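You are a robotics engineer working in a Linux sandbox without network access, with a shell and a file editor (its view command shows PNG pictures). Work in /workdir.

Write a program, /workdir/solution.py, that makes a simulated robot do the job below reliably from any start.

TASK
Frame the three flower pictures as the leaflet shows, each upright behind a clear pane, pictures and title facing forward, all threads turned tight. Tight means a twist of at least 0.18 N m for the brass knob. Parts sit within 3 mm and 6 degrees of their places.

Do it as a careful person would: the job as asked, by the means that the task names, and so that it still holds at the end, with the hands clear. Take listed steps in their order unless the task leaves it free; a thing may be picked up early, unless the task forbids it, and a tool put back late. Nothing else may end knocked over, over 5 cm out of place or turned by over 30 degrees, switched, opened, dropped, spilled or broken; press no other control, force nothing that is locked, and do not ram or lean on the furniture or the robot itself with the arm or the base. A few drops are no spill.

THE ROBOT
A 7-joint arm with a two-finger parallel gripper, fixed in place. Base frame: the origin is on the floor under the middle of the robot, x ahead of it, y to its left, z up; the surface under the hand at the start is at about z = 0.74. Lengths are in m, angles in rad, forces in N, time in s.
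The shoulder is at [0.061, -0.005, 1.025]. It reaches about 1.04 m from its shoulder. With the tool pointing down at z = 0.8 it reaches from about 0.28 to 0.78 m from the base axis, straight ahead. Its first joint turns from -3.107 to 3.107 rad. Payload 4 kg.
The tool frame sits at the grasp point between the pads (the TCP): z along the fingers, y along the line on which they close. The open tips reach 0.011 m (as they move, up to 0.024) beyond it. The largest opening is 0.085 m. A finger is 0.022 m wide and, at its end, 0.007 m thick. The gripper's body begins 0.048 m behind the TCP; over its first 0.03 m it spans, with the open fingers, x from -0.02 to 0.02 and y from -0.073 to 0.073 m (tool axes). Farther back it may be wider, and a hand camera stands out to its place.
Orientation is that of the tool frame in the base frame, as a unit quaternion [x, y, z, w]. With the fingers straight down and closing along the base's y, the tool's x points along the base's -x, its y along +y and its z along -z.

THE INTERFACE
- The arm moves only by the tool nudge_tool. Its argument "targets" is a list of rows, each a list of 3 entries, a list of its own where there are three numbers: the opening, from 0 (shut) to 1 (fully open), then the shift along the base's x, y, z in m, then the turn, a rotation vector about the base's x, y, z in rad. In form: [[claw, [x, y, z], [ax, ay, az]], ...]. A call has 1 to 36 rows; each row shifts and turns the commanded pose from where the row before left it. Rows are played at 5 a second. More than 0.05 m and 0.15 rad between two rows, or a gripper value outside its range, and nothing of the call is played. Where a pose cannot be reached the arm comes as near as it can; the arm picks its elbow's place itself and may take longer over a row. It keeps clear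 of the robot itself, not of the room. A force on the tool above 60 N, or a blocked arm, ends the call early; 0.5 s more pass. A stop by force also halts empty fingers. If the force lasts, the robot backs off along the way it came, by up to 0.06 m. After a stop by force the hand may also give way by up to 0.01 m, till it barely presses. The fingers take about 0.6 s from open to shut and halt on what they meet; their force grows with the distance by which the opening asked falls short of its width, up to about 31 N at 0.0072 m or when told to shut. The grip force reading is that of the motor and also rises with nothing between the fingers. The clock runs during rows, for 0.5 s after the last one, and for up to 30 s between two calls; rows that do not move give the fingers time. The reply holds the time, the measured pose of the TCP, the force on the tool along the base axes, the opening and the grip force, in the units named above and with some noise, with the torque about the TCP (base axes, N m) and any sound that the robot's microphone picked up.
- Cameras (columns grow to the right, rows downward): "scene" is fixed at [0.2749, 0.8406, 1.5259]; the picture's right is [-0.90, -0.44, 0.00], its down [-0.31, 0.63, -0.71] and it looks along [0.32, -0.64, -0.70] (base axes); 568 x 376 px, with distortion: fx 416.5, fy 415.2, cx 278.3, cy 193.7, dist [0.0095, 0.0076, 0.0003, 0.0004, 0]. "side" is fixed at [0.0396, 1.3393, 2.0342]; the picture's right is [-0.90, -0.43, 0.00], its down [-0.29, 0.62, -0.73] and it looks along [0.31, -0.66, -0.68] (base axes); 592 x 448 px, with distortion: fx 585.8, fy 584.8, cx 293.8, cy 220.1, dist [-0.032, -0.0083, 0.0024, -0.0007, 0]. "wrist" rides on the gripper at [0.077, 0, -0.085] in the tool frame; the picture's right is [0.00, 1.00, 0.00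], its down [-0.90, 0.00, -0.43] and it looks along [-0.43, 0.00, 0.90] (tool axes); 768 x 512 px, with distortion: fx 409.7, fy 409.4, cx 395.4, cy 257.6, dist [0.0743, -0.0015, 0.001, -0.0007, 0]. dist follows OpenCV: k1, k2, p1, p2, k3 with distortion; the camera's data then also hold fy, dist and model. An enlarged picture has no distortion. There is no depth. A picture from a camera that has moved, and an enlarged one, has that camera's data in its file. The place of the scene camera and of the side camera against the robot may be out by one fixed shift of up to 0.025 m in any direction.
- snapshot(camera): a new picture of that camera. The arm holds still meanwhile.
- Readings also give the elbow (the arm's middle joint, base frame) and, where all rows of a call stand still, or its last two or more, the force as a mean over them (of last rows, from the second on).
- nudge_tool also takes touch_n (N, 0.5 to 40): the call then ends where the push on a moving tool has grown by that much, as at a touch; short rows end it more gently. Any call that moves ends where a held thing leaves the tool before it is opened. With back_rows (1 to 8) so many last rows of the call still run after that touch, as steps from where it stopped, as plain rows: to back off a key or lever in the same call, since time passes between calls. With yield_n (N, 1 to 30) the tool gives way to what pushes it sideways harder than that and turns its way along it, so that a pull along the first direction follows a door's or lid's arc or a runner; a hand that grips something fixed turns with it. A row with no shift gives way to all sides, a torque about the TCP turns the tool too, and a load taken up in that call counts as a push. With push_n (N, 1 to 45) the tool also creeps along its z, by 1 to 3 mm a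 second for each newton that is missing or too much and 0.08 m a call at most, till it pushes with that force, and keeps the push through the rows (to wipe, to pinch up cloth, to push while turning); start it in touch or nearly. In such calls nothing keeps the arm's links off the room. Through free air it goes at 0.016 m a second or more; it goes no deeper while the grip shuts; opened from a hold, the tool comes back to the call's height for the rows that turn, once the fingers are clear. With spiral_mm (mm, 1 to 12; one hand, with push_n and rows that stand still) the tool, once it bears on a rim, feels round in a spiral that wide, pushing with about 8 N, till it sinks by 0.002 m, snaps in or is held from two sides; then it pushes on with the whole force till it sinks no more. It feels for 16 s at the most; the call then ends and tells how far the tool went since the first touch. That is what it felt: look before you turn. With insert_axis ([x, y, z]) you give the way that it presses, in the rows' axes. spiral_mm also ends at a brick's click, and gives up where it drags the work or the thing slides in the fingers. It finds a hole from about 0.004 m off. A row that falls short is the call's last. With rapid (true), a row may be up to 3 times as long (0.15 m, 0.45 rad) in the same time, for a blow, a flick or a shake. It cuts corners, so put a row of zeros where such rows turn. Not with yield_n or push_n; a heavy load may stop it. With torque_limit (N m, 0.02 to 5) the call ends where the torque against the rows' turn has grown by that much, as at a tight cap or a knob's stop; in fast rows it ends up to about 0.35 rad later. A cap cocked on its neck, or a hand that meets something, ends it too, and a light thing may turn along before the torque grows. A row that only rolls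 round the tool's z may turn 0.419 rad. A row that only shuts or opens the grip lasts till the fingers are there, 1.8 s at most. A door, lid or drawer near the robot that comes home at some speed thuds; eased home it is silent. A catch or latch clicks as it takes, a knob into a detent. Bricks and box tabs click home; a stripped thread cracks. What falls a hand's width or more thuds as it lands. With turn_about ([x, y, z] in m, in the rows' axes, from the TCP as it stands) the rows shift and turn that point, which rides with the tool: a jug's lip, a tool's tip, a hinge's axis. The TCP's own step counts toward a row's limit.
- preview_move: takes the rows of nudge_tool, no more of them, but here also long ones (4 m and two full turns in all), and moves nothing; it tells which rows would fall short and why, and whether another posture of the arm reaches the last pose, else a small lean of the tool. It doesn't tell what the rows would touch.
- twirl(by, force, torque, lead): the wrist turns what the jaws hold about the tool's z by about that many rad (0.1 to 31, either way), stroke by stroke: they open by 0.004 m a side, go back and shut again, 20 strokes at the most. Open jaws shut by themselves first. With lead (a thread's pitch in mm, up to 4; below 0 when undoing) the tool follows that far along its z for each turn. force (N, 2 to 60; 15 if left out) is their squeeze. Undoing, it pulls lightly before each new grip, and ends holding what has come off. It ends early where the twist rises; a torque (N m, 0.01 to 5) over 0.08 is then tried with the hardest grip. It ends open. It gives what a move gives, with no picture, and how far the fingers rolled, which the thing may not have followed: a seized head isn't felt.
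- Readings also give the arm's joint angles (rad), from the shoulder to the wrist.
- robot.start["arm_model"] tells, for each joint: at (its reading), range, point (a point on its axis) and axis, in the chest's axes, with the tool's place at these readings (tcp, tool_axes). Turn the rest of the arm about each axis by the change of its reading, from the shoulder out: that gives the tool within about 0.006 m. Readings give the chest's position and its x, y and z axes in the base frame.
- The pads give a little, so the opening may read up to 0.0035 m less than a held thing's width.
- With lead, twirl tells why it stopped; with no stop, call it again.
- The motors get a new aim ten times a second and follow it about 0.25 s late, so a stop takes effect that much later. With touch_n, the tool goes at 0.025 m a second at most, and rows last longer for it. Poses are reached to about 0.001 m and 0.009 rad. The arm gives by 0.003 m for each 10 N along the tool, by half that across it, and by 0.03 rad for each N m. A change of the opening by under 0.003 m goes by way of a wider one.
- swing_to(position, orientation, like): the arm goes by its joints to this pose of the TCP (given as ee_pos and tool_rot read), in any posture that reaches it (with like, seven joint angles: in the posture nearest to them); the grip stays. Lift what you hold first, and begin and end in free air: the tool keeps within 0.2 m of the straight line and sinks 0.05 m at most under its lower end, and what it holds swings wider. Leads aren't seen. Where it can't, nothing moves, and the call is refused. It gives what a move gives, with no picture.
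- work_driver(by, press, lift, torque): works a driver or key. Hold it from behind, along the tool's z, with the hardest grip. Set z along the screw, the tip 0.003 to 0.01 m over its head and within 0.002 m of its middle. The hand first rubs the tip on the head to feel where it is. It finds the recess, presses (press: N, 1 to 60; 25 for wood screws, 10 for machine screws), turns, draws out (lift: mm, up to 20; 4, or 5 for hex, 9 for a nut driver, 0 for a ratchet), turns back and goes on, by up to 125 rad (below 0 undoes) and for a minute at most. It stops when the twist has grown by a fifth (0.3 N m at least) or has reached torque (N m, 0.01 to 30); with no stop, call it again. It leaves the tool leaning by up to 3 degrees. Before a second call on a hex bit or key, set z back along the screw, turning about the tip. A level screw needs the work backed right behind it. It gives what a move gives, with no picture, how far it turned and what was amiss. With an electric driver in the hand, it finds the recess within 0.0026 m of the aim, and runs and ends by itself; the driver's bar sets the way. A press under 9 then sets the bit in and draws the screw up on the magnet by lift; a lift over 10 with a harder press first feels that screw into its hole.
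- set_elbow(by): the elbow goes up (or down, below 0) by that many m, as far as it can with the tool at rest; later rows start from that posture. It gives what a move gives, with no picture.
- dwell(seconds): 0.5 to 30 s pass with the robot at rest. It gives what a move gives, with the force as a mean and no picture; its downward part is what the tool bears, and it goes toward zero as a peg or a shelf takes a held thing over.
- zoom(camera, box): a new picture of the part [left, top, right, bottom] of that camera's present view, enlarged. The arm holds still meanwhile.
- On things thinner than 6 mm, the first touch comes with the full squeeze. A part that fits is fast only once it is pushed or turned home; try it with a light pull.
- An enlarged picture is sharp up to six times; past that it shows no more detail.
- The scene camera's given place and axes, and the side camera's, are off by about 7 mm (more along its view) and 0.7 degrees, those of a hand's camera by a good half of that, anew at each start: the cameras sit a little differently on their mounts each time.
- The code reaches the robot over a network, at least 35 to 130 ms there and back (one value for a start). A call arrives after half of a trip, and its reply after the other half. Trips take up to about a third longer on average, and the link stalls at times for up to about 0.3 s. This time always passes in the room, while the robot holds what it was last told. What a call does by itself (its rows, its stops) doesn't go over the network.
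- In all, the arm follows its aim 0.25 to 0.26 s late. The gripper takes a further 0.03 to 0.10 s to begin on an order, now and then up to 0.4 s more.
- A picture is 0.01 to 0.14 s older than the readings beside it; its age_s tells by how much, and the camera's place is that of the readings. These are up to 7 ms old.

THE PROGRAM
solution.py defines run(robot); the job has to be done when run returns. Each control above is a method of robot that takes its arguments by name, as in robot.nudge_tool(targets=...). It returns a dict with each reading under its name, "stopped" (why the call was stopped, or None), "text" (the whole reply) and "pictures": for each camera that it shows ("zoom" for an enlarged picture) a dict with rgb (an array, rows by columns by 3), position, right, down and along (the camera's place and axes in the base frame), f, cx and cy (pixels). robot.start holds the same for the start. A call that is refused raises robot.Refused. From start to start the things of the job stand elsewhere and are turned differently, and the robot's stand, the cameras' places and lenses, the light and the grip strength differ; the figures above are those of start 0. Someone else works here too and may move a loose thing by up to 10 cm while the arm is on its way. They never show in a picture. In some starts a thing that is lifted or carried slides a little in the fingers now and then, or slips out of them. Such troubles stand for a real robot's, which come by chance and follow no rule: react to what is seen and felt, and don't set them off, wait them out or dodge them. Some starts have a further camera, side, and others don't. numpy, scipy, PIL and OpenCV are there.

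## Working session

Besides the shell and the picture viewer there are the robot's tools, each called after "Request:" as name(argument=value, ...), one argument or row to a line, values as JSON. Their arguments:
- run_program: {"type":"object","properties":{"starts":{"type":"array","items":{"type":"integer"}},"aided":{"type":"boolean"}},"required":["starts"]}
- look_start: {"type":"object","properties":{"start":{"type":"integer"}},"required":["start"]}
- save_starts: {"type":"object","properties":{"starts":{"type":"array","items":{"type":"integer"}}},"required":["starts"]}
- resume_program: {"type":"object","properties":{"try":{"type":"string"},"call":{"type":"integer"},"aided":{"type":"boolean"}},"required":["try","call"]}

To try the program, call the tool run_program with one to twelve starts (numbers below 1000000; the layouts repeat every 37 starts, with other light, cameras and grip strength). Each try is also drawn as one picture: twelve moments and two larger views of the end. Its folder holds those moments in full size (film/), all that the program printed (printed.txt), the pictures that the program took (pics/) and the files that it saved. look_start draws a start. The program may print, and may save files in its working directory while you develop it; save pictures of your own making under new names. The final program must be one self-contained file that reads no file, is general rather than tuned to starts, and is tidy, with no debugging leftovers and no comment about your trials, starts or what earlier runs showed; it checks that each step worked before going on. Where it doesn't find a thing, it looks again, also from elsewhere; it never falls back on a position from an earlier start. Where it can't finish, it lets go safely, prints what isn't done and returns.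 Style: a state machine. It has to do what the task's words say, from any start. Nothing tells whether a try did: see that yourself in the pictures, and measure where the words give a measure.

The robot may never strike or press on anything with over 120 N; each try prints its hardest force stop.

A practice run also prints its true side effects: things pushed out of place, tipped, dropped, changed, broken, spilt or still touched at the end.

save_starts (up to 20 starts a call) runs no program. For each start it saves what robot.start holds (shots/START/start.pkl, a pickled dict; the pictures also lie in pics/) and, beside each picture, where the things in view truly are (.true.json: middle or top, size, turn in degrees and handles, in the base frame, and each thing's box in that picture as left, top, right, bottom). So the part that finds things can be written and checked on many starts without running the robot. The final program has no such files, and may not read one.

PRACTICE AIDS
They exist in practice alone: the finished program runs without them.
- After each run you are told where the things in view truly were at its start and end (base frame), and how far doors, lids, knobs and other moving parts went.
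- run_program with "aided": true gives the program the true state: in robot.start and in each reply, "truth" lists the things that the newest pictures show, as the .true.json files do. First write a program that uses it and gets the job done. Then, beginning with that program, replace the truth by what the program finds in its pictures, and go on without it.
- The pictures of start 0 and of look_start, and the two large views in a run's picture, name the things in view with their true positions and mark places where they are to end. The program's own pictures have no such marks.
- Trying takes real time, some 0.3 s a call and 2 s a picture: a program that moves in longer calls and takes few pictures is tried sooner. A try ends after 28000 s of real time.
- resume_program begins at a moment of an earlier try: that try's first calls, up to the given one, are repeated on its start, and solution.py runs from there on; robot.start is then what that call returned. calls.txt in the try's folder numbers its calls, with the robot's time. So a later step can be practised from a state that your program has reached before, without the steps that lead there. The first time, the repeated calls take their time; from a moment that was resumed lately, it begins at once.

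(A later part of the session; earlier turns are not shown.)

```bash
cd /workdir && cat src/c_vision.py src/d_arm.py
```

```text
# ---------------------------------------------------------------------------------- pictures

class View:
    """A picture with its camera. Views of one camera share the array with its mounting error."""

    def __init__(self, picture, mount, opening=None):
        self.rgb = np.asarray(picture["rgb"])
        self.log = cv2.GaussianBlur(np.log(self.rgb.astype(np.float32) + 12), (0, 0), 0.7)
        self.given = pose(picture["position"], np.column_stack([picture[k] for k in ("right", "down", "along")]))
        self.focal = np.array([picture["f"], picture.get("fy", picture["f"])])
        self.centre = np.array([picture["cx"], picture["cy"]])
        self.dist = picture.get("dist", np.zeros(5))
        self.size = np.array(self.rgb.shape[1::-1])
        self.mount = mount
        self.opening = opening      # of the fingers in a picture of the wrist camera

    @property
    def tool(self):
        return self.given @ inverse(CAMERA)

    @property
    def hand(self):
        return NO_BOXES if self.opening is None else hand(self.opening, 0.002).grown(0.0003).at(self.tool)

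    @property
    def pose(self):
        return self.given @ twist(self.mount)

    @property
    def eye(self):
        return self.pose[:3, 3]

    def pixels(self, local):
        """Where points given in the camera's frame show."""
        x, y = np.clip(local[:, :2] / np.maximum(local[:, 2:], 1e-3), -2, 2).T
        k1, k2, p1, p2, k3 = self.dist
        r = x * x + y * y
        scale = 1 + r * (k1 + r * (k2 + r * k3))
        return self.centre + self.focal * np.c_[x * scale + 2 * p1 * x * y + p2 * (r + 2 * x * x),
                                                y * scale + 2 * p2 * x * y + p1 * (r + 2 * y * y)]

    def project(self, points):
        return self.pixels(apply(inverse(self.pose), points))

    def inside(self, pixels, border=4):
        return np.all((pixels > border) & (pixels < self.size - 1 - border), axis=1)

    def moved_to(self, tool):
        """The wrist camera's view from another pose of the tool, for telling what it would show."""
        view = copy.copy(self)
        view.given = tool @ CAMERA
        return view

    def sees(self, points, boxes=NO_BOXES):
        seen = self.inside(self.project(points)) & ((points - self.eye) @ self.pose[:3, 2] > 0.02)
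        seen[seen] = ~boxes.hide(self.eye, points[seen])
        return seen

    def cover(self, boxes):
        """The mask of the pixels that the boxes cover."""
        mask = np.zeros(self.rgb.shape[:2], np.uint8)
        for corners in boxes.corners():
            local = apply(inverse(self.pose), corners)
            if local[:, 2].min() > 0.005:
                cv2.fillConvexPoly(mask, cv2.convexHull(np.round(self.pixels(local)).astype(np.int32)), 1)
        return mask > 0

    def sample(self, image, pixels):
        grid = pixels.astype(np.float32)
        return cv2.remap(image, grid[..., 0], grid[..., 1], cv2.INTER_LINEAR, borderMode=cv2.BORDER_REPLICATE)

    def edges_near(self, pixels, normals, reach):
        """For each pixel, how far along its normal the best edge lies, and how strong it is."""
        steps = np.arange(-np.ceil(reach) - 1, np.ceil(reach) + 1.1, 0.5)
        across = pixels[:, None] + steps[:, None] * normals[:, None]
        along = (normals[:, ::-1] * (1, -1))[:, None]
        profile = sum(self.sample(self.log, across + k * along) for k in range(-2, 3)) / 5
        slope = profile[:, 2:] - profile[:, :-2]
        grey = slope.mean(2, keepdims=True)
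        strength = np.linalg.norm(grey + 2 * (slope - grey), axis=2)
        before, here, after = strength[:, :-2], strength[:, 1:-1], strength[:, 2:]
        merit = ((here > before) & (here >= after)) * here * np.exp(-(steps[2:-2] / reach) ** 2)
        best = (np.arange(len(pixels)), merit.argmax(1))
        before, here, after = before[best], here[best], after[best]
        offset = steps[2:-2][best[1]] + 0.25 * (before - after) / np.minimum(before - 2 * here + after, -1e-6)
        return offset, here * (merit[best] > 0)


def visible_outline(view, outline, where, boxes):
    """The outline's points that the view shows, with their normals in the picture and their size of a pixel."""
    points, tangents = apply(where, outline[:, :3]), outline[:, 3:6] @ where[:3, :3].T
    side = np.cross(tangents, unit(points - view.eye))
    points = points + outline[:, 6:] * unit(side)
    seen = view.sees(points, boxes) & (np.linalg.norm(side, axis=1) > 0.12)
    points, tangents = points[seen], tangents[seen]
    pixels = view.project(points)
    normals = unit(view.project(points + 1e-4 * tangents) - pixels)[:, ::-1] * (1, -1)
    return points, pixels, normals, (points - view.eye) @ view.pose[:3, 2] / view.focal[0]


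def fit_outline(shape, start, views, spread, reaches, others=NO_BOXES, frame=None, mount_spread=0.0):
    """Moves a shape till its outline lies on the edges in the views.

    spread: how far it may be from start, as three shifts and three turns in frame (its own if
    left out). reaches: how far edges are looked for, in m, round by round. With mount_spread the
    mounting error of the views' camera is fitted too. Gives the pose and the share of the visible
    outline that lies on an edge, for that one of the shape's axes along which it is least.
    """
    frame = start if frame is None else frame
    mount = views[0].mount
    scale = np.r_[spread, np.broadcast_to(mount_spread, 6)]
    state, first_mount, share = np.zeros(12), mount.copy(), 0.0

    def placed():
        return frame @ twist(state[:6] * scale[:6]) @ inverse(frame) @ start

    for reach in reaches:
        where = placed()
        boxes = others + shape.solid.grown(-0.0004).at(where)
        rows, misses, limits, found, holds = [], [], [], [], []
        sights = [(view, shape.outline, where, boxes + view.hand, 1) for view in views]
        if np.any(mount_spread):
            sights += [(view, finger_outline(view.opening), view.tool, NO_BOXES, 0)
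                       for view in views if view.opening and view.opening > 0.02]
        for view, outline, at, blockers, moving in sights:
            points, pixels, normals, size = visible_outline(view, outline, at, blockers)
            if len(points) < 4:
                continue
            offset, strength = view.edges_near(pixels, normals, max(2.0, reach / np.median(size)))
            slope = np.column_stack([np.sum((view.project(points + 1e-5 * axis) - pixels) * normals, 1)
                                     for axis in (X, Y, Z)]) * size[:, None] / 1e-5
            row = []
            for origin, sign in ((frame, moving), (view.pose, -1)):
                row += [sign * slope @ origin[:3, :3], sign * np.cross(points - origin[:3, 3], slope) @ origin[:3, :3]]
            rows.append(np.hstack(row) * scale)
            misses.append(offset * size)
            limits.append(np.maximum(size, 0.0005))
            found.append(strength > 0.035)
            holds.append(moving * (slope @ where[:3, :3]) ** 2)
        if not rows:
            return where, 0.0
        rows, misses, limits, found, holds = map(np.concatenate, (rows, misses, limits, found, holds))
        step = np.zeros(12)
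        for softness in np.geomspace(reach, reach / 4, 6):
            left = misses - rows @ step
            weight = found / (1 + (left / np.maximum(softness, 0.4 * limits)) ** 2) ** 2 / (2 * limits) ** 2
            step = np.linalg.solve(rows.T @ (rows * weight[:, None]) + np.eye(12), rows.T @ (weight * misses) - state)
        state += step
        mount[:] = first_mount + state[6:] * scale[6:]
        on_edge = found & (np.abs(misses - rows @ step) < 1.2 * limits)
        share = float(np.min((on_edge @ holds + 4 * on_edge.mean()) / (holds.sum(0) + 4)))
    return placed(), share


TINTS = np.array([[1 / 3, 1, 1], [1 / 3, 0, -2], [1 / 3, -1, 1]], np.float32)   # log RGB to light, warmth, purple


def plane(frame, height, middle, reach, cell):
    """A grid of points on a level plane: rows run along the frame's x and columns along its y."""
    xs, ys = (m + cell * np.arange(-round(r / cell), round(r / cell) + 1) for m, r in zip(middle, reach))
    return apply(frame, np.stack(np.broadcast_arrays(xs[:, None], ys, height), -1))


def tints_at(view, points, blockers=NO_BOXES):
    """The tints that a view shows at a grid of points, and where it shows them."""
    pixels = view.project(points.reshape(-1, 3))
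    seen = view.inside(pixels).reshape(points.shape[:-1])
    pixels = pixels.reshape(*points.shape[:-1], 2)
    seen &= view.sample(view.cover(view.hand.grown(0.002) + blockers).astype(np.uint8), pixels) == 0
    return view.sample(view.log, pixels) @ TINTS, seen & ((points - view.eye) @ view.pose[:3, 2] > 0)


# ---------------------------------------------------------------------------------- the arm

FORWARD = np.diag([1.0, -1.0, -1.0])    # fingers down, the camera on the side away from the robot


class Setback(Exception):
    """A step that did not work; the job looks again and tries anew."""


class Arm:
    def __init__(self, robot):
        self.robot = robot
        self.read(robot.start)
        self.claw = self.opening
        self.mount = np.zeros(6)
        self.offsets = []
        self.last_view = None
        model, chest = robot.start["arm_model"], np.array(robot.start["chest position"])
        shoulder, elbow, wrist = (np.array(model["point"][i]) for i in (1, 3, 5))
        self.shoulder = chest + np.array([*model["point"][0][:2], shoulder[2]])
        self.upper_arm, self.forearm = np.linalg.norm(elbow - shoulder), np.linalg.norm(wrist - elbow)
        self.hand_length = np.linalg.norm(model["tcp"] - wrist)

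    def read(self, reply):
        self.reply = reply
        self.pose = pose(reply["ee_pos"], Rotation.from_quat(reply["tool_rot"]).as_matrix())
        self.opening = float(np.clip(reply["opening"], 0, FULL_OPENING))
        return reply.get("stopped")

    def look(self):
        """A picture of the wrist camera, placed in the frame of the arm's own readings."""
        picture = self.robot.snapshot(camera="wrist")["pictures"]["wrist"]
        view = View(picture, self.mount, self.opening)
        self.offsets.append(self.pose[:3, 3] - view.tool[:3, 3])
        view.given = shifted(view.given, np.median(self.offsets, axis=0))
        self.last_view = view
        return view

    # What the arm can reach, judged by where its wrist has to be.

    def posture(self, tool):
        """The wrist's distance and bearing, the TCP's height, and the tool's lean (two angles) and roll from there."""
        wrist = tool[:3, 3] - self.hand_length * tool[:3, 2] - self.shoulder
        bearing = np.arctan2(wrist[1], wrist[0])
        local = rotation_of(-bearing * Z) @ tool[:3, :3] @ FORWARD
        lean = unit(np.array([-local[1, 2], local[0, 2], 0])) * np.arccos(np.clip(local[2, 2], -1, 1))
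        rolled = rotation_of(-lean) @ local
        return np.array([np.hypot(*wrist[:2]), bearing, tool[2, 3], *lean[:2], np.arctan2(rolled[1, 0], rolled[0, 0])])

    def tool_at(self, posture):
        radius, bearing, height, *lean, roll = posture
        rotation = rotation_of(bearing * Z) @ rotation_of([*lean, 0]) @ rotation_of(roll * Z) @ FORWARD
        position = self.shoulder + radius * rotation_of(bearing * Z)[:, 0] + self.hand_length * rotation[:, 2]
        return pose((*position[:2], height), rotation)

    def strain(self, tools):
        """For an array of poses: about 0 where they are easy, more near the arm's limits, endless beyond them."""
        wrist = tools[..., :3, 3] - self.hand_length * tools[..., :3, 2] - self.shoulder
        span, radius = np.linalg.norm(wrist, axis=-1), np.linalg.norm(wrist[..., :2], axis=-1)
        cosine = (span ** 2 + self.forearm ** 2 - self.upper_arm ** 2) / (2 * span * self.forearm)
        slope = (np.arctan2(wrist[..., 2], radius) - np.arccos(np.clip(cosine, -1, 1)))[..., None]
        outward = unit(wrist * (1, 1, 0))
        forearm = outward * np.cos(slope) + Z * np.sin(slope)
        bend = np.arccos(np.clip(np.sum(forearm * tools[..., :3, 2], -1), -1, 1))
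        roll = np.arccos(np.clip(np.sum(tools[..., :3, 0] * unit(outward + Z), -1), -1, 1))
        longest = self.upper_arm + self.forearm
        margin = np.min([(span - 0.262) / 0.05, (longest - 0.012 - span) / 0.03, (radius - 0.22) / 0.05,
                         (1.92 - bend) / 0.3], axis=0)
        return np.where(margin > 0, np.clip(1 - margin, 0, 1) + 0.8 * np.clip(roll - 1.5, 0, None), np.inf)

    # Moves.

    def rows(self, poses, step=0.045, swing=0.14):
        rows, before = [], self.pose
        for after in poses:
            shift, spin = after[:3, 3] - before[:3, 3], turn_between(before, after)
            count = int(max(1, np.ceil(np.linalg.norm(shift) / step), np.ceil(np.linalg.norm(spin) / swing)))
            rows += [self.row(shift / count, spin / count)] * count
            before = after
        return rows

    def row(self, shift=(0, 0, 0), spin=(0, 0, 0)):
        return [float(np.clip(self.claw / FULL_OPENING, 0, 1)), [float(v) for v in shift], [float(v) for v in spin]]

    def play(self, rows, **options):
        """Gives why the rows ended early, or None."""
        for first in range(0, len(rows), 36):
            stopped = self.read(self.robot.nudge_tool(targets=rows[first:first + 36], **options))
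            if stopped:
                return stopped
        return None

    def can_follow(self, poses):
        picked = np.unique(np.linspace(0, len(poses) - 1, 36).round().astype(int))
        rows = self.rows([poses[i] for i in picked], step=4, swing=4)
        try:
            return "fall short" not in self.robot.preview_move(targets=rows)["text"]
        except self.robot.Refused:
            return False

    def move(self, *poses, step=0.045):
        """Through free air, along straight lines."""
        stopped = self.play(self.rows(poses, step) + [self.row()])
        if stopped or distance(self.pose, poses[-1]) > 0.008 or angle(self.pose, poses[-1]) > 0.06:
            raise Setback(f"the arm did not get there ({stopped or 'out of reach'})")

    def aimed(self, tool, point):
        """The pose that puts a point of the tool frame where tool would; turns within the joints' play are left out."""
        if angle(self.pose, tool) > 0.012:
            return tool
        return shifted(self.pose, apply(tool, point) - apply(self.pose, point))

    def close_in(self, tool, back, stops, point=np.zeros(3)):
        """Comes towards tool from the direction back and aims anew at each stop, so that no joint has to reverse."""
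        for stop in stops:
            self.move(self.aimed(shifted(tool, stop * back), point), step=0.02)

    def feel(self, tool, force, step, point=np.zeros(3)):
        """Goes slowly towards a pose, and tells whether it met something on the way."""
        return bool(self.play(self.rows([self.aimed(tool, point)], step), touch_n=force))

    def grip(self, opening):
        self.claw = opening
        self.play([self.row()] * 2)

    def roll(self, by, step=0.4, shift=np.zeros(3), **options):
        """Turns the tool about its own z; gives why that ended early, or None."""
        count = int(np.ceil(abs(by) / step))
        return self.play([self.row(shift / count, self.pose[:3, 2] * by / count)] * count, **options)

    @property
    def wrist_angle(self):
        return self.reply["joint angles"][6]

    def torque(self, count):
        """The mean of some readings of the torque, with the arm at rest."""
        readings = []
        for _ in range(count):
            self.read(self.robot.dwell(seconds=0.5))
            readings.append(self.reply["torque"])
        return np.mean(readings, axis=0)

    def raise_elbow(self):
        if self.reply["elbow"][2] < self.shoulder[2] + 0.15:
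            self.read(self.robot.set_elbow(by=0.25))

    def swing(self, tool):
        """Goes by the joints into the posture with the elbow up and the wrist unwound."""
        _, bearing, _, _, _, roll = self.posture(tool)
        like = [float(bearing), 0.4, 0.0, 1.6, 0.0, 1.0, float(roll)]
        try:
            stopped = self.read(self.robot.swing_to(position=tool[:3, 3].tolist(), like=like,
                                                    orientation=Rotation.from_matrix(tool[:3, :3]).as_quat().tolist()))
        except self.robot.Refused as refusal:
            stopped = str(refusal)
        if stopped:
            raise Setback(f"the arm did not swing round ({stopped})")

    def ways(self, start, goal, body, obstacles):
        """Free ways from start to goal, as lists of poses, the low ones first."""
        a, b = self.posture(start), self.posture(goal)
        margin = min(0.02, 0.7 * body.at(start).gap(obstacles), 0.7 * body.at(goal).gap(obstacles))
        margin = min(margin, 1.5 * margin - 0.0005)
        rolls = [roll for roll in b[5] + np.array([0, -2, 2]) * np.pi if abs(roll - a[5]) < 5.5]
        for b[5] in sorted(rolls, key=lambda roll: abs(roll - a[5]) + abs(roll)):
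            span = max(np.abs((b - a) * (22, 18, 0, 8, 8, 8)).max(), 1)
            for rise, pull in sorted(itertools.product((0, 0.03, 0.06, 0.1, 0.15, 0.22), (0, 0.06, -0.06, 0.14)),
                                     key=lambda bend: bend[0] + abs(bend[1])):
                s = np.linspace(0, 1, int(np.ceil(max(span + 45 * rise, 22 * abs(b[2] - a[2]) + 60 * rise))) + 2)[:, None]
                along = s * s * (3 - 2 * s) if rise else s
                path = a + (b - a) * along + 4 * s * (1 - s) * np.array([-pull, 0, rise, 0, 0, 0])
                halves = np.vstack([path, (path[1:] + path[:-1]) / 2])
                poses = np.array([self.tool_at(p) for p in halves[1:]])
                if np.isfinite(self.strain(poses)).all() and body.at(poses).clear_of(obstacles, margin):
                    yield list(poses[:len(path) - 1])
                    break

    def travel(self, goal, obstacles, load=NO_BOXES, then=()):
        """Goes to goal round the obstacles, in a posture from which the poses in then can be followed."""
        body = hand(max(self.claw, self.opening)) + load
        for rewound in (False, True):
            for way in self.ways(self.pose, goal, body, obstacles):
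                if self.can_follow([*way, *then]):
                    self.move(*way)
                    return self.raise_elbow()
            if not rewound:
                self.rewind(goal, body, obstacles)
        raise Setback("there is no way for the arm")

    def aloft(self, tool):
        """An easy pose well above everything, on the same bearing as tool and turned much like it."""
        posture = self.posture(tool) * (0, 1, 0, 0.5, 0.5, 1)
        return self.tool_at(posture + (0.38, 0, self.shoulder[2] + 0.11, 0, 0, 0))

    def rewind(self, goal, body, obstacles):
        """Rises well above everything and swings into a fresh posture for the goal."""
        way = next(self.ways(self.pose, self.aloft(self.pose), body, obstacles), None)
        if way is not None:
            self.play(self.rows(way))
        if self.pose[2, 3] < self.shoulder[2] + 0.05:
            raise Setback("the arm cannot rise")
        self.swing(self.aloft(goal))
```

```bash
cd /workdir && cat src/e_room.py
```

```text
# ---------------------------------------------------------------------------------- finding the board and the leaflet

BOARD_LEVEL = 0.752     # about; the survey measures it
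BOARD_MIDDLE = np.array([(BOARD_SPAN[0] + BOARD_SPAN[1]) / 2, 0])


def find_board(views, shoulder):
    """The board's rough pose and how well it matches: a warm board on a cool table, with a dark foot on it."""
    cell = 0.008
    x, y, _ = plane(pose(), 0, BOARD_MIDDLE, (0.195, 0.435), cell).transpose(2, 0, 1)
    pattern = np.zeros((*x.shape, 3), np.float32)
    for (x0, x1, y0, y1), tint in ((BOARD_SPAN, (0.3, 0.66, -0.13)), (FOOT_SPAN, (-0.3, 0.5, 0.2))):
        pattern[(x > x0) & (x < x1) & (y > y0) & (y < y1)] = tint
    points = plane(pose(), BOARD_LEVEL, shoulder[:2] + (0.4, 0), (1.05, 1.05), cell)
    total, count = 0, 0
    for view in views:
        tints, seen = tints_at(view, points)
        total, count = total + tints * seen[..., None], count + seen[..., None]
    image = total / np.maximum(count, 1)
    image = (image - np.median(image[count[..., 0] > 0], axis=0)) * (count > 0)
    weights = np.array([0.4, 1, 2], np.float32)
    image, size = np.clip(image * weights, -0.7, 0.7).astype(np.float32), np.array(image.shape[1::-1])
    best = (0.0, pose())
    for degrees in range(0, 360, 2):
        back = cv2.getRotationMatrix2D(((size - 1) / 2).tolist(), degrees, 1)
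        turned = cv2.warpAffine(image, back, size.tolist(), flags=cv2.INTER_LINEAR | cv2.WARP_INVERSE_MAP)
        _, match, _, corner = cv2.minMaxLoc(cv2.matchTemplate(turned, pattern * weights, cv2.TM_CCOEFF_NORMED))
        column, row = back @ (*(corner + (np.array(x.shape[::-1]) - 1) / 2), 1)
        board = shifted(turn(Z, degrees), points[0, 0] + (row * cell, column * cell, 0)) @ pose((*-BOARD_MIDDLE, 0))
        if match > best[0] and apply(inverse(board), shoulder)[0] < BOARD_SPAN[0]:
            best = (match, board)
    return best


def find_leaflet(views, board):
    """The leaflet's pose in the board's frame and by how much its white margin stands out."""
    x0, x1, y0, y1 = LEAFLET_SPAN
    rims = [np.vstack([np.linspace((a, c, 0), (b, d, 0), 10) for a, b, c, d in (
        (x0 + 0.02, x1 - 0.02, y0 - out, y0 - out), (x0 + 0.02, x1 - 0.02, y1 + out, y1 + out),
        (x0 - out, x0 - out, y0 + 0.02, y1 - 0.02), (x1 + out, x1 + out, y0 + 0.02, y1 - 0.02))])
        for out in (-0.006, 0.007)]
    shifts = plane(pose(), 0, (BOARD_SPAN[1] + 0.11, 0), (0.12, 0.25), 0.006).reshape(-1, 1, 3)
    best = (-np.inf, pose())
    for degrees in range(-30, 31, 2):
        lean, total, count = turn(Z, degrees) @ LEAFLET_LEAN, 0, 0
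        for view in views:
            (inner, seen), (outer, too) = (tints_at(view, apply(board, apply(lean, rim) + shifts)) for rim in rims)
            total, count = total + np.clip(inner - outer, -0.3, 0.3)[..., 0] * (seen & too), count + (seen & too)
        contrast = (total / np.maximum(count, 1)).mean(1)
        if contrast.max() > best[0]:
            best = (contrast.max(), shifted(lean, shifts[contrast.argmax(), 0]))
    return best


# ---------------------------------------------------------------------------------- the table top

SEEN = 0.55             # the share of its outline that must lie on edges for a thing to count as seen
CLEARLY_SEEN = 0.75
REGION = dict(middle=(-0.05, 0), reach=(0.28, 0.50))    # where on the table parts are looked for


@dataclass(eq=False)
class Part:
    kind: Kind
    pose: np.ndarray
    place: Place = None     # set once the part sits in it

    @property
    def solid(self):
        return self.kind.solid.at(self.pose)


def extent(kind, where):
    """Half of the part's length along each axis of the frame in which its pose is given."""
    if kind is KNOB and where[2, 2] < 0.7:
        return np.array([0.015, 0.0125, 0.012])
    return np.abs(where[:3, :3]) @ kind.size / 2


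def rests(kind, lie, spot):
    """How a part may rest about a spot of the board's frame: flat on board or table, or aslant over the board's edge."""
    half = extent(kind, lie)
    corners = Boxes.of_size(2 * half).at(spot).corners()[0, :, :2]
    beyond = np.c_[BOARD_SPAN[::2] - corners, corners - BOARD_SPAN[1::2]]
    edge = beyond.max(0).argmax()
    flat, overhang, poses = shifted(spot, half[2] * Z) @ lie, beyond[:, edge].max(), []
    if beyond.mean(0).max() < 0.006:
        poses.append(flat)
    if beyond.min(0).max() > -0.012:
        poses.append(shifted(flat, TABLE_LEVEL * Z))
    if overhang > 0.016 and beyond[:, edge].min() < 0 and kind is not KNOB:
        outward = (-X, -Y, X, Y)[edge]
        hinge = pose(spot[:3, 3] - beyond[:, edge].mean() * outward)
        poses.append(hinge @ turn(np.cross(Z, outward), np.degrees(np.arcsin(-TABLE_LEVEL / overhang))) @ inverse(hinge) @ flat)
    return poses


def likeness(stuff, tints):
    """From -1 to 1: how much these tints, taken against the board's, look like the stuff."""
    _, warmth, purple = np.moveaxis(tints, -1, 0)
    amount = (purple + 0.27 * warmth) / 0.15 if stuff == "walnut" else np.minimum(warmth / 0.5, -purple / 0.25)
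    return 2 * np.clip(amount, 0, 1) - 1


class Room:
    """What is known of the things on the table."""

    def __init__(self, board, leaflet):
        self.board = self.foot = board
        self.leaflet = leaflet      # in the board's frame
        self.tint = None            # the board's
        self.parts = []
        self.unknown = []           # poses of sheets in stands that have not been told apart yet

    def obstacles(self, without=None):
        things = sum((p.solid for p in self.parts if p is not without), STANDS.at(self.board) + FOOT_BODY.at(self.foot))
        return GROUND.at(self.board) + things.grown(0.001) + LEAFLET.solid.grown(0.012).at(self.board @ self.leaflet)

    def blockers(self, without=None, foot=True):
        """What hides edges."""
        return sum((p.solid for p in self.parts if p is not without and p.kind is not PANE),
                   GROUND[1:].grown(-0.001).at(self.board) + (FOOT.solid.at(self.foot) if foot else NO_BOXES))

    def masks(self):
        """What hides the ground or could be taken for a part."""
        things = STANDS.at(self.board) + FOOT_BODY.at(self.foot) + LEAFLET.solid.at(self.board @ self.leaflet)
        things = sum((FERN.solid.at(where) for where in self.unknown), things)
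        return sum((p.solid for p in self.parts if p.kind is not PANE), things).grown(0.0015)

    def missing(self):
        return Counter(place.kind for place in PLACES) - Counter(part.kind for part in self.parts)

    def target(self, place):
        return self.foot @ place.pose

    def level(self, where):
        """The board's axes at a pose's position."""
        return pose(where[:3, 3], self.board[:3, :3])

    # Measuring the board and the foot.

    def measure(self, views):
        """Fits the board, the foot and the wrist camera's mounting; gives the share seen."""
        where, _ = fit_outline(PLAIN_FIXTURE, self.board, views, [0.01] * 3 + [0.0005, 0.0005, 0.03],
                               [0.014, 0.01, 0.008, 0.006, 0.004, 0.003, 0.002, 0.0015],
                               mount_spread=[0.004] * 3 + [0.005] * 3)
        self.board, share = fit_outline(FIXTURE, where, views, [0.003] * 3 + [0.0005, 0.0005, 0.005],
                                        [0.0015, 0.001, 0.001], mount_spread=[0.002] * 3 + [0.003] * 3)
        self.foot = self.board
        samples = [tints_at(view, plane(self.board, 0, BOARD_MIDDLE, (0.16, 0.4), 0.01), self.masks()) for view in views]
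        self.tint = np.median(np.vstack([tints[seen] for tints, seen in samples]), axis=0)
        return share

    def fit_foot(self, views, reaches):
        return fit_outline(FOOT, self.foot, views, [0.005, 0.005, 0, 0, 0, 0.03], reaches, self.blockers(foot=False))

    def move_foot(self, where):
        for part in self.parts:
            if part.place:
                part.pose = where @ inverse(self.foot) @ part.pose
        self.foot = where

    # Finding parts.

    def take_stock(self, views):
        """Adds the missing parts that the views show."""
        self.find_standing(views)
        for kind in (RAIL, POST, KNOB):
            if kind in self.missing():
                self.find_lying(kind, views)

    def free_stands(self, kind, without=None):
        poses = [self.board @ pose((x, y, kind.size[2] / 2)) for x, y in kind.stands]
        return [where for where in poses if all(distance(where, p.pose) > 0.015 for p in self.parts if p is not without)]

    def standing(self, kind, views):
        """The poses of the sheets of this size that stand in stands and are not known yet."""
        fits = [fit_outline(kind, where, views, [0.001, 0.002, 0.0003, 0.002, 0.01, 0.01], [0.002, 0.0015, 0.001],
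                            self.blockers() + STANDS.grown(-0.001).at(self.board)) for where in self.free_stands(kind)]
        note("standing", kind.name, [round(share, 2) for _, share in fits])
        return [where for where, share in sorted(fits, key=lambda fit: -fit[1]) if share > SEEN]

    def find_standing(self, views):
        """Pictures are told by their fronts; once they are all known, the other sheets of their size are panes."""
        if PLATE in self.missing():
            self.parts += [Part(PLATE, where) for where in self.standing(PLATE, views)]
        self.unknown = self.standing(PANE, views) if self.missing().keys() & {PANE, *FRONTS} else []
        faces = [(where, half_turn, self.face(where @ half_turn, views)) for where in self.unknown for half_turn in HALF_TURNS]
        matches = [(np.mean((face - np.take(FRONTS[kind], (0, 1, 0), axis=2)) ** 2), kind, where, half_turn)
                   for where, half_turn, face in faces if face is not None for kind in FRONTS]
        note("fronts", [(round(float(m[0]), 3), m[1].name[:4]) for m in sorted(matches, key=lambda match: match[0])[:7]])
        for error, kind, where, half_turn in sorted(matches, key=lambda match: match[0]):
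            if error < 0.05 and kind in self.missing() and any(where is other for other in self.unknown):
                self.parts.append(Part(kind, where @ half_turn))
                self.unknown = [other for other in self.unknown if other is not where]
        if not self.missing().keys() & FRONTS.keys():
            self.parts += [Part(PANE, where) for where in self.unknown[:self.missing()[PANE]]]
            self.unknown = []

    def face(self, where, views):
        """The warmth and the purple of a picture's front in 4 x 3 patches, from the view that faces it best."""
        z, y = np.meshgrid(np.linspace(0.054, -0.054, 28), np.linspace(0.038, -0.038, 21), indexing="ij")
        points, best = apply(where, np.stack([0 * y - 0.0015, y, z], -1)), (0.25, None)
        for view in views:
            facing = -where[:3, 0] @ unit(view.eye - where[:3, 3])
            if facing > best[0] and view.sees(points.reshape(-1, 3), view.hand + self.blockers()).mean() > 0.9:
                tints = tints_at(view, points)[0] - self.tint
                best = (facing, cv2.resize(tints.astype(np.float32), (3, 4), interpolation=cv2.INTER_AREA).transpose(2, 0, 1)[1:])
        return best[1]

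    def likely_spots(self, kind, lie, views):
        """Where in the board's frame, and turned how, the views show a patch of the part's stuff and size."""
        cell, half, masks = 0.003, extent(kind, lie), self.masks()
        points, total, count = plane(pose(), half[2], cell=cell, **REGION), 0, 0
        for view in views:
            tints, seen = tints_at(view, apply(self.board, points), masks)
            total, count = total + likeness(kind.stuff, tints - self.tint) * seen, count + seen
        image = (total / np.maximum(count, 1)).astype(np.float32)
        offsets = plane(pose(), 0, (0, 0), [np.hypot(*half[:2]) + 0.016] * 2, cell)
        turns = [turn(Z, degrees) for degrees in np.linspace(0, 180, round(8 + 500 * half[:2].max()), endpoint=False)]
        scores = []
        for yaw in turns:
            beyond = (np.abs(apply(inverse(yaw), offsets)[..., :2]) - half[:2]).max(-1)
            inner, ring = beyond < 0, (beyond > 0.004) & (beyond < 0.014)
            scores.append(cv2.filter2D(image, -1, inner / inner.sum() - 0.5 * ring / ring.sum(),
                                       borderType=cv2.BORDER_CONSTANT))
        score, yaws = np.max(scores, axis=0), np.argmax(scores, axis=0)
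        peaks = np.argwhere((score == cv2.dilate(score, np.ones((11, 11)))) & (score > 0.4))
        return [(score[i, j], shifted(turns[yaws[i, j]], points[i, j] * (1, 1, 0))) for i, j in peaks]

    def looks_like(self, kind, where, views):
        """From -1 to 1: how much the views show the part's stuff along its middle."""
        axis = np.eye(3)[kind.size.argmax()] * kind.size.max()
        middle = circle(0.008 * Z, 0.007, 15)[:, :3] if kind is KNOB else np.linspace(-0.4 * axis, 0.4 * axis, 15)
        points = apply(where, middle)[None]
        samples = [tints_at(view, points, self.masks()) for view in views]
        values = np.concatenate([likeness(kind.stuff, tints - self.tint)[seen] for tints, seen in samples])
        return values.sum() / (len(values) + 3)

    def find_lying(self, kind, views):
        spots = [(score, lie, spot) for lie in kind.lies for score, spot in self.likely_spots(kind, lie, views)]
        fits = []
        for score, lie, spot in sorted(spots, key=lambda found: -found[0])[:20]:
            spins = range(0, 360, 45) if kind is KNOB and lie[2, 2] < 0.7 else [0]
            for start in (self.board @ rest for degrees in spins for rest in rests(kind, lie, spot @ turn(Z, degrees))):
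                if any(share > CLEARLY_SEEN and not kind.solid.at(where).clear_of(kind.solid.at(start), 0)
                       for where, share in fits) or self.looks_like(kind, start, views) < 0.1:
                    continue
                fits.append(self.fit_lying(kind, start, views))
                note("  cand", kind.name, round(float(score), 2), apply(inverse(self.board), start[:3, 3]), start[2, :3], round(fits[-1][1], 2), off(start, fits[-1][0], self.level(start)), self.looks_like(kind, start, views), self.looks_like(kind, fits[-1][0], views)) if LOUD else 0
        for where, share in sorted(fits, key=lambda fit: -fit[1]):
            if share > SEEN and kind in self.missing() and kind.solid.at(where).gap(self.obstacles()[2:]) > -0.012 \
                    and self.looks_like(kind, where, views) > 0.3:
                self.parts.append(Part(kind, where))
                note("found", kind.name, round(share, 2), apply(inverse(self.board), where[:3, 3]))

    def fit_lying(self, kind, start, views):
        """Fits a part that rests about so. One that lies flat stays flat."""
        aslant = 0.3 < np.abs(start[:3, :3].T @ self.board[:3, 2]).max() < 0.9999 and kind is not KNOB
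        spread = [0.006, 0.006] + ([0.003, 0.1, 0.1] if aslant else [0, 0, 0]) + [0.004 / extent(kind, start).max()]
        return fit_outline(kind, start, views, spread, [0.008, 0.006, 0.004, 0.003, 0.002, 0.001, 0.001],
                           self.blockers(), self.level(start))

    def loose_near(self, part):
        """The part and the loose ones that lie round it."""
        return [part] + [p for p in self.parts if p is not part and not p.place and not p.kind.stands
                         and np.linalg.norm((p.pose - part.pose)[:2, 3]) < 0.1]

    def hiding_places(self, focus):
        """Patches worth looking at for the missing parts: their middles, normals and weights."""
        missing, patches = self.missing(), []
        if missing.keys() - {PANE, PLATE, *FRONTS} or focus is not None:
            for point in plane(self.board, 0.015, cell=0.03, **REGION).reshape(-1, 3):
                outside = np.abs(apply(inverse(self.board), point)[:2] - BOARD_MIDDLE) - (0.2, 0.41)
                near = 0 if focus is None else 8 * np.exp(-np.sum((point - focus)[:2] ** 2) / 0.12 ** 2)
                patches.append((point, Z, (1 if outside.max() < 0 else 0.2) + near))
        stands = self.unknown if missing.keys() & FRONTS.keys() and self.unknown else []
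        stands = stands or [where for kind in missing if kind.stands for where in self.free_stands(kind)]
        for where, side, y, z in itertools.product(stands, (-1, 1), (-0.03, 0.03), (-0.03, 0.04)):
            patches.append((apply(where, np.array([side * 0.003, y, z])), side * where[:3, 0], 12 if side < 0 else 1))
        return [np.array(column) for column in zip(*patches)]

    # Places for putting a part down.

    def spots(self, part):
        """Free stands or free places on the board, each with a cost."""
        kind, obstacles, found = part.kind, self.obstacles(part)[2:], []
        if kind.stands:
            return [(where @ half_turn, 0.0) for where in self.free_stands(kind, part) for half_turn in HALF_TURNS[:2]]
        low, high = np.array(BOARD_SPAN[::2]) + 0.008, np.array(BOARD_SPAN[1::2]) - 0.008
        random = np.random.default_rng(0)
        for _ in range(2500):
            rest = turn(Z, 15 * random.integers(24)) @ kind.alike[random.integers(len(kind.alike))]
            half = extent(kind, rest)
            xy = random.uniform(low, high)
            if (xy - half[:2] > low).all() and (xy + half[:2] < high).all():
                spot = self.board @ shifted(rest, (*xy, half[2]))
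                gap = kind.solid.at(spot).gap(obstacles)
                if gap > 0.012:
                    found.append((spot, 15 * (0.03 - gap)))
            if len(found) == 120:
                break
        return found
```

```bash
cd /workdir && cat src/f_plan.py
```

```text
# ---------------------------------------------------------------------------------- planning

STANDOFF = 0.07         # from here the hand looks at a part before it goes in
LIFT = 0.03
SPARE = 0.004
REGRASP_COST = 1.5
TROUBLE_COST = 1.2      # of a pose of the tool like one at which a step has failed


@dataclass(eq=False)
class Transfer:
    """One pick and put: with the part seen as turned by alike, the hand takes it by grasp and brings it to target."""
    part: Part
    alike: np.ndarray
    grasp: Grasp
    target: np.ndarray
    place: Place            # None where the part is only put down
    fall: float
    cost: float

    @property
    def pick(self):
        return self.part.pose @ self.alike @ self.grasp.tool

    @property
    def entry(self):
        return self.place.entry if self.place else self.part.kind.slot_depth


def backed(tool, by):
    return tool @ pose(-by * Z)


def opened(grasp):
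    return min(FULL_OPENING, grasp.width + 0.016)


class Planner:
    """Chooses among the grasps for one part."""

    def __init__(self, arm, room, part, troubles=(), grasps=None):
        self.arm, self.room, self.part, self.kind, self.troubles = arm, room, part, part.kind, troubles
        self.obstacles = room.obstacles(part)
        self.grasps = grasps or self.kind.grasps
        self.tools = np.array([g.tool for g in self.grasps])
        self.costs = np.array([g.cost for g in self.grasps])
        self.checked = {}

    def strain(self, where, rise, among=slice(None)):
        tools = where @ self.tools[among]
        strain = np.max([self.arm.strain(t) for t in (tools, backed(tools, STANDOFF), pose(rise * Z) @ tools)], axis=0)
        return strain + sum(TROUBLE_COST * ((np.abs(tools - trouble) * (1, 1, 1, 8)).max((1, 2)) < 0.2)
                            for trouble in self.troubles)

    def has_room(self, where, index):
        """Whether the hand can come and go for this grasp."""
        key = (where.tobytes(), index)
        if key not in self.checked:
            grasp = self.grasps[index]
            tool, body = where @ grasp.tool, hand(opened(grasp), SPARE)
            poses = [backed(tool, by) for by in (0, 0.02, 0.045, STANDOFF)] + [shifted(tool, LIFT * Z)]
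            self.checked[key] = (hand(grasp.width, SPARE).at(tool).clear_of(self.obstacles, 0.0012)
                                 and body.at(poses).clear_of(self.obstacles, 0.0012)
                                 and hand(opened(grasp), 0.001).at(grasp.tool).clear_of(self.kind.solid, 0.0012))
        return self.checked[key]

    def endings(self, place):
        """For each grasp that can set the part into its place: its index, its cost and the part's fall."""
        target = self.room.target(place)
        costs = self.costs + [self.kind.tilt_cost(g) for g in self.grasps] + self.strain(target, place.entry + 0.035)
        falls = np.arange(0, self.kind.fall + 0.001, 0.004)
        found = []
        for index in np.argsort(costs)[:np.isfinite(costs).sum()]:
            fall = next((f for f in falls if self.has_room(shifted(target, (f - 0.002) * Z), index)), None)
            if fall is not None:
                found.append((index, costs[index] + 8 * fall, fall))
        return found

    def best(self, where, indices, costs):
        """The cheapest of these grasps with which the part can be taken from where: (cost, alike, rank)."""
        totals = np.array([costs + self.strain(where @ alike, LIFT, indices) for alike in self.kind.alike])
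        for flat in np.argsort(totals, axis=None)[:np.isfinite(totals).sum()]:
            which, rank = np.unravel_index(flat, totals.shape)
            if self.has_room(where @ self.kind.alike[which], indices[rank]):
                return totals[which, rank], self.kind.alike[which], rank
        return np.inf, None, None

    def transfer(self, place):
        """The next pick and put towards the place: straight there, or by way of a spot for a new grip."""
        endings = self.endings(place)
        if not endings:
            return None
        indices, costs, falls = (np.array(column) for column in zip(*endings))
        cost, alike, rank = self.best(self.part.pose, indices, costs)
        chosen = None if alike is None else Transfer(self.part, alike, self.grasps[indices[rank]],
                                                     self.room.target(place), place, falls[rank], cost)
        if cost < costs.min() + REGRASP_COST:
            return chosen
        strains = self.strain(self.part.pose, LIFT)
        firsts = np.array([i for i in np.flatnonzero(np.isfinite(strains)) if self.has_room(self.part.pose, i)], int)
        if len(firsts) == 0:
            return chosen
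        options = []
        for spot, extra in self.room.spots(self.part):
            first = self.costs[firsts] + strains[firsts] + self.strain(spot, LIFT, firsts) + REGRASP_COST + extra
            second = min(np.min(costs + self.strain(spot @ alike, LIFT, indices)) for alike in self.kind.alike)
            options.append((first.min() + second, first, spot))
        for bound, first, spot in sorted(options, key=lambda option: option[0])[:60]:
            if bound >= cost - 0.1:
                break
            rank = next((r for r in np.argsort(first)[:np.isfinite(first).sum()] if self.has_room(spot, firsts[r])), None)
            total = np.inf if rank is None else first[rank] + self.best(spot, indices, costs)[0]
            if total < cost:
                cost, chosen = total, Transfer(self.part, pose(), self.grasps[firsts[rank]], spot, None, 0.0, total)
        return chosen

    def parking(self):
        """The best spot for putting the part down with the first grasp, or None."""
        options = [(extra + self.strain(spot, LIFT)[0] + 2 * distance(spot, self.arm.pose), spot)
                   for spot, extra in self.room.spots(self.part)]
        return next((spot for cost, spot in sorted(options, key=lambda option: option[0])
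                     if np.isfinite(cost) and self.has_room(spot, 0)), None)


def camera_over(frame, point, away, bearing, tilt):
    """The tool pose from which the wrist camera looks at a point; bearing and tilt are taken in the frame."""
    rotation = (frame @ turn(Z, bearing) @ turn(Y, -tilt))[:3, :3] @ FORWARD
    camera = pose(rotation=rotation) @ CAMERA
    return pose(point - away * camera[:3, 2] - camera[:3, 3], rotation)


def shown(view, points, normals, blockers):
    """Which of these patches a view shows from near enough and squarely enough."""
    rays = view.eye - points
    good = (np.linalg.norm(rays, axis=1) < 0.55) & (np.sum(unit(rays) * normals, 1) > 0.5)
    good &= view.inside(view.project(points), 30)
    good[good] = view.sees(points[good], blockers + view.hand.grown(0.004))
    return good


def vantage(arm, room, obstacles, views, points, normals, weights):
    """The pose from which the wrist camera shows most of what the views so far have missed, and how much that is."""
    random, blockers = np.random.default_rng(len(views)), room.blockers()
    weights = weights * 0.25 ** sum(shown(view, points, normals, blockers) for view in views)
    best = (0.0, None)
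    for point in points[random.choice(len(points), 400, p=weights / weights.sum())]:
        bearing = np.degrees(np.arctan2(*(point - arm.shoulder)[1::-1])) + random.uniform(-70, 70)
        tool = camera_over(pose(), point, random.uniform(0.25, 0.42), bearing, random.uniform(-15, 75))
        strain = arm.strain(tool)
        if strain < 1 and hand(arm.claw).at(tool).clear_of(obstacles, 0.02):
            gain = weights[shown(arm.last_view.moved_to(tool), points, normals, blockers)].sum()
            best = max(best, (gain * (1 - 0.4 * strain - 0.3 * distance(tool, arm.pose)), tool), key=lambda b: b[0])
    return best
```

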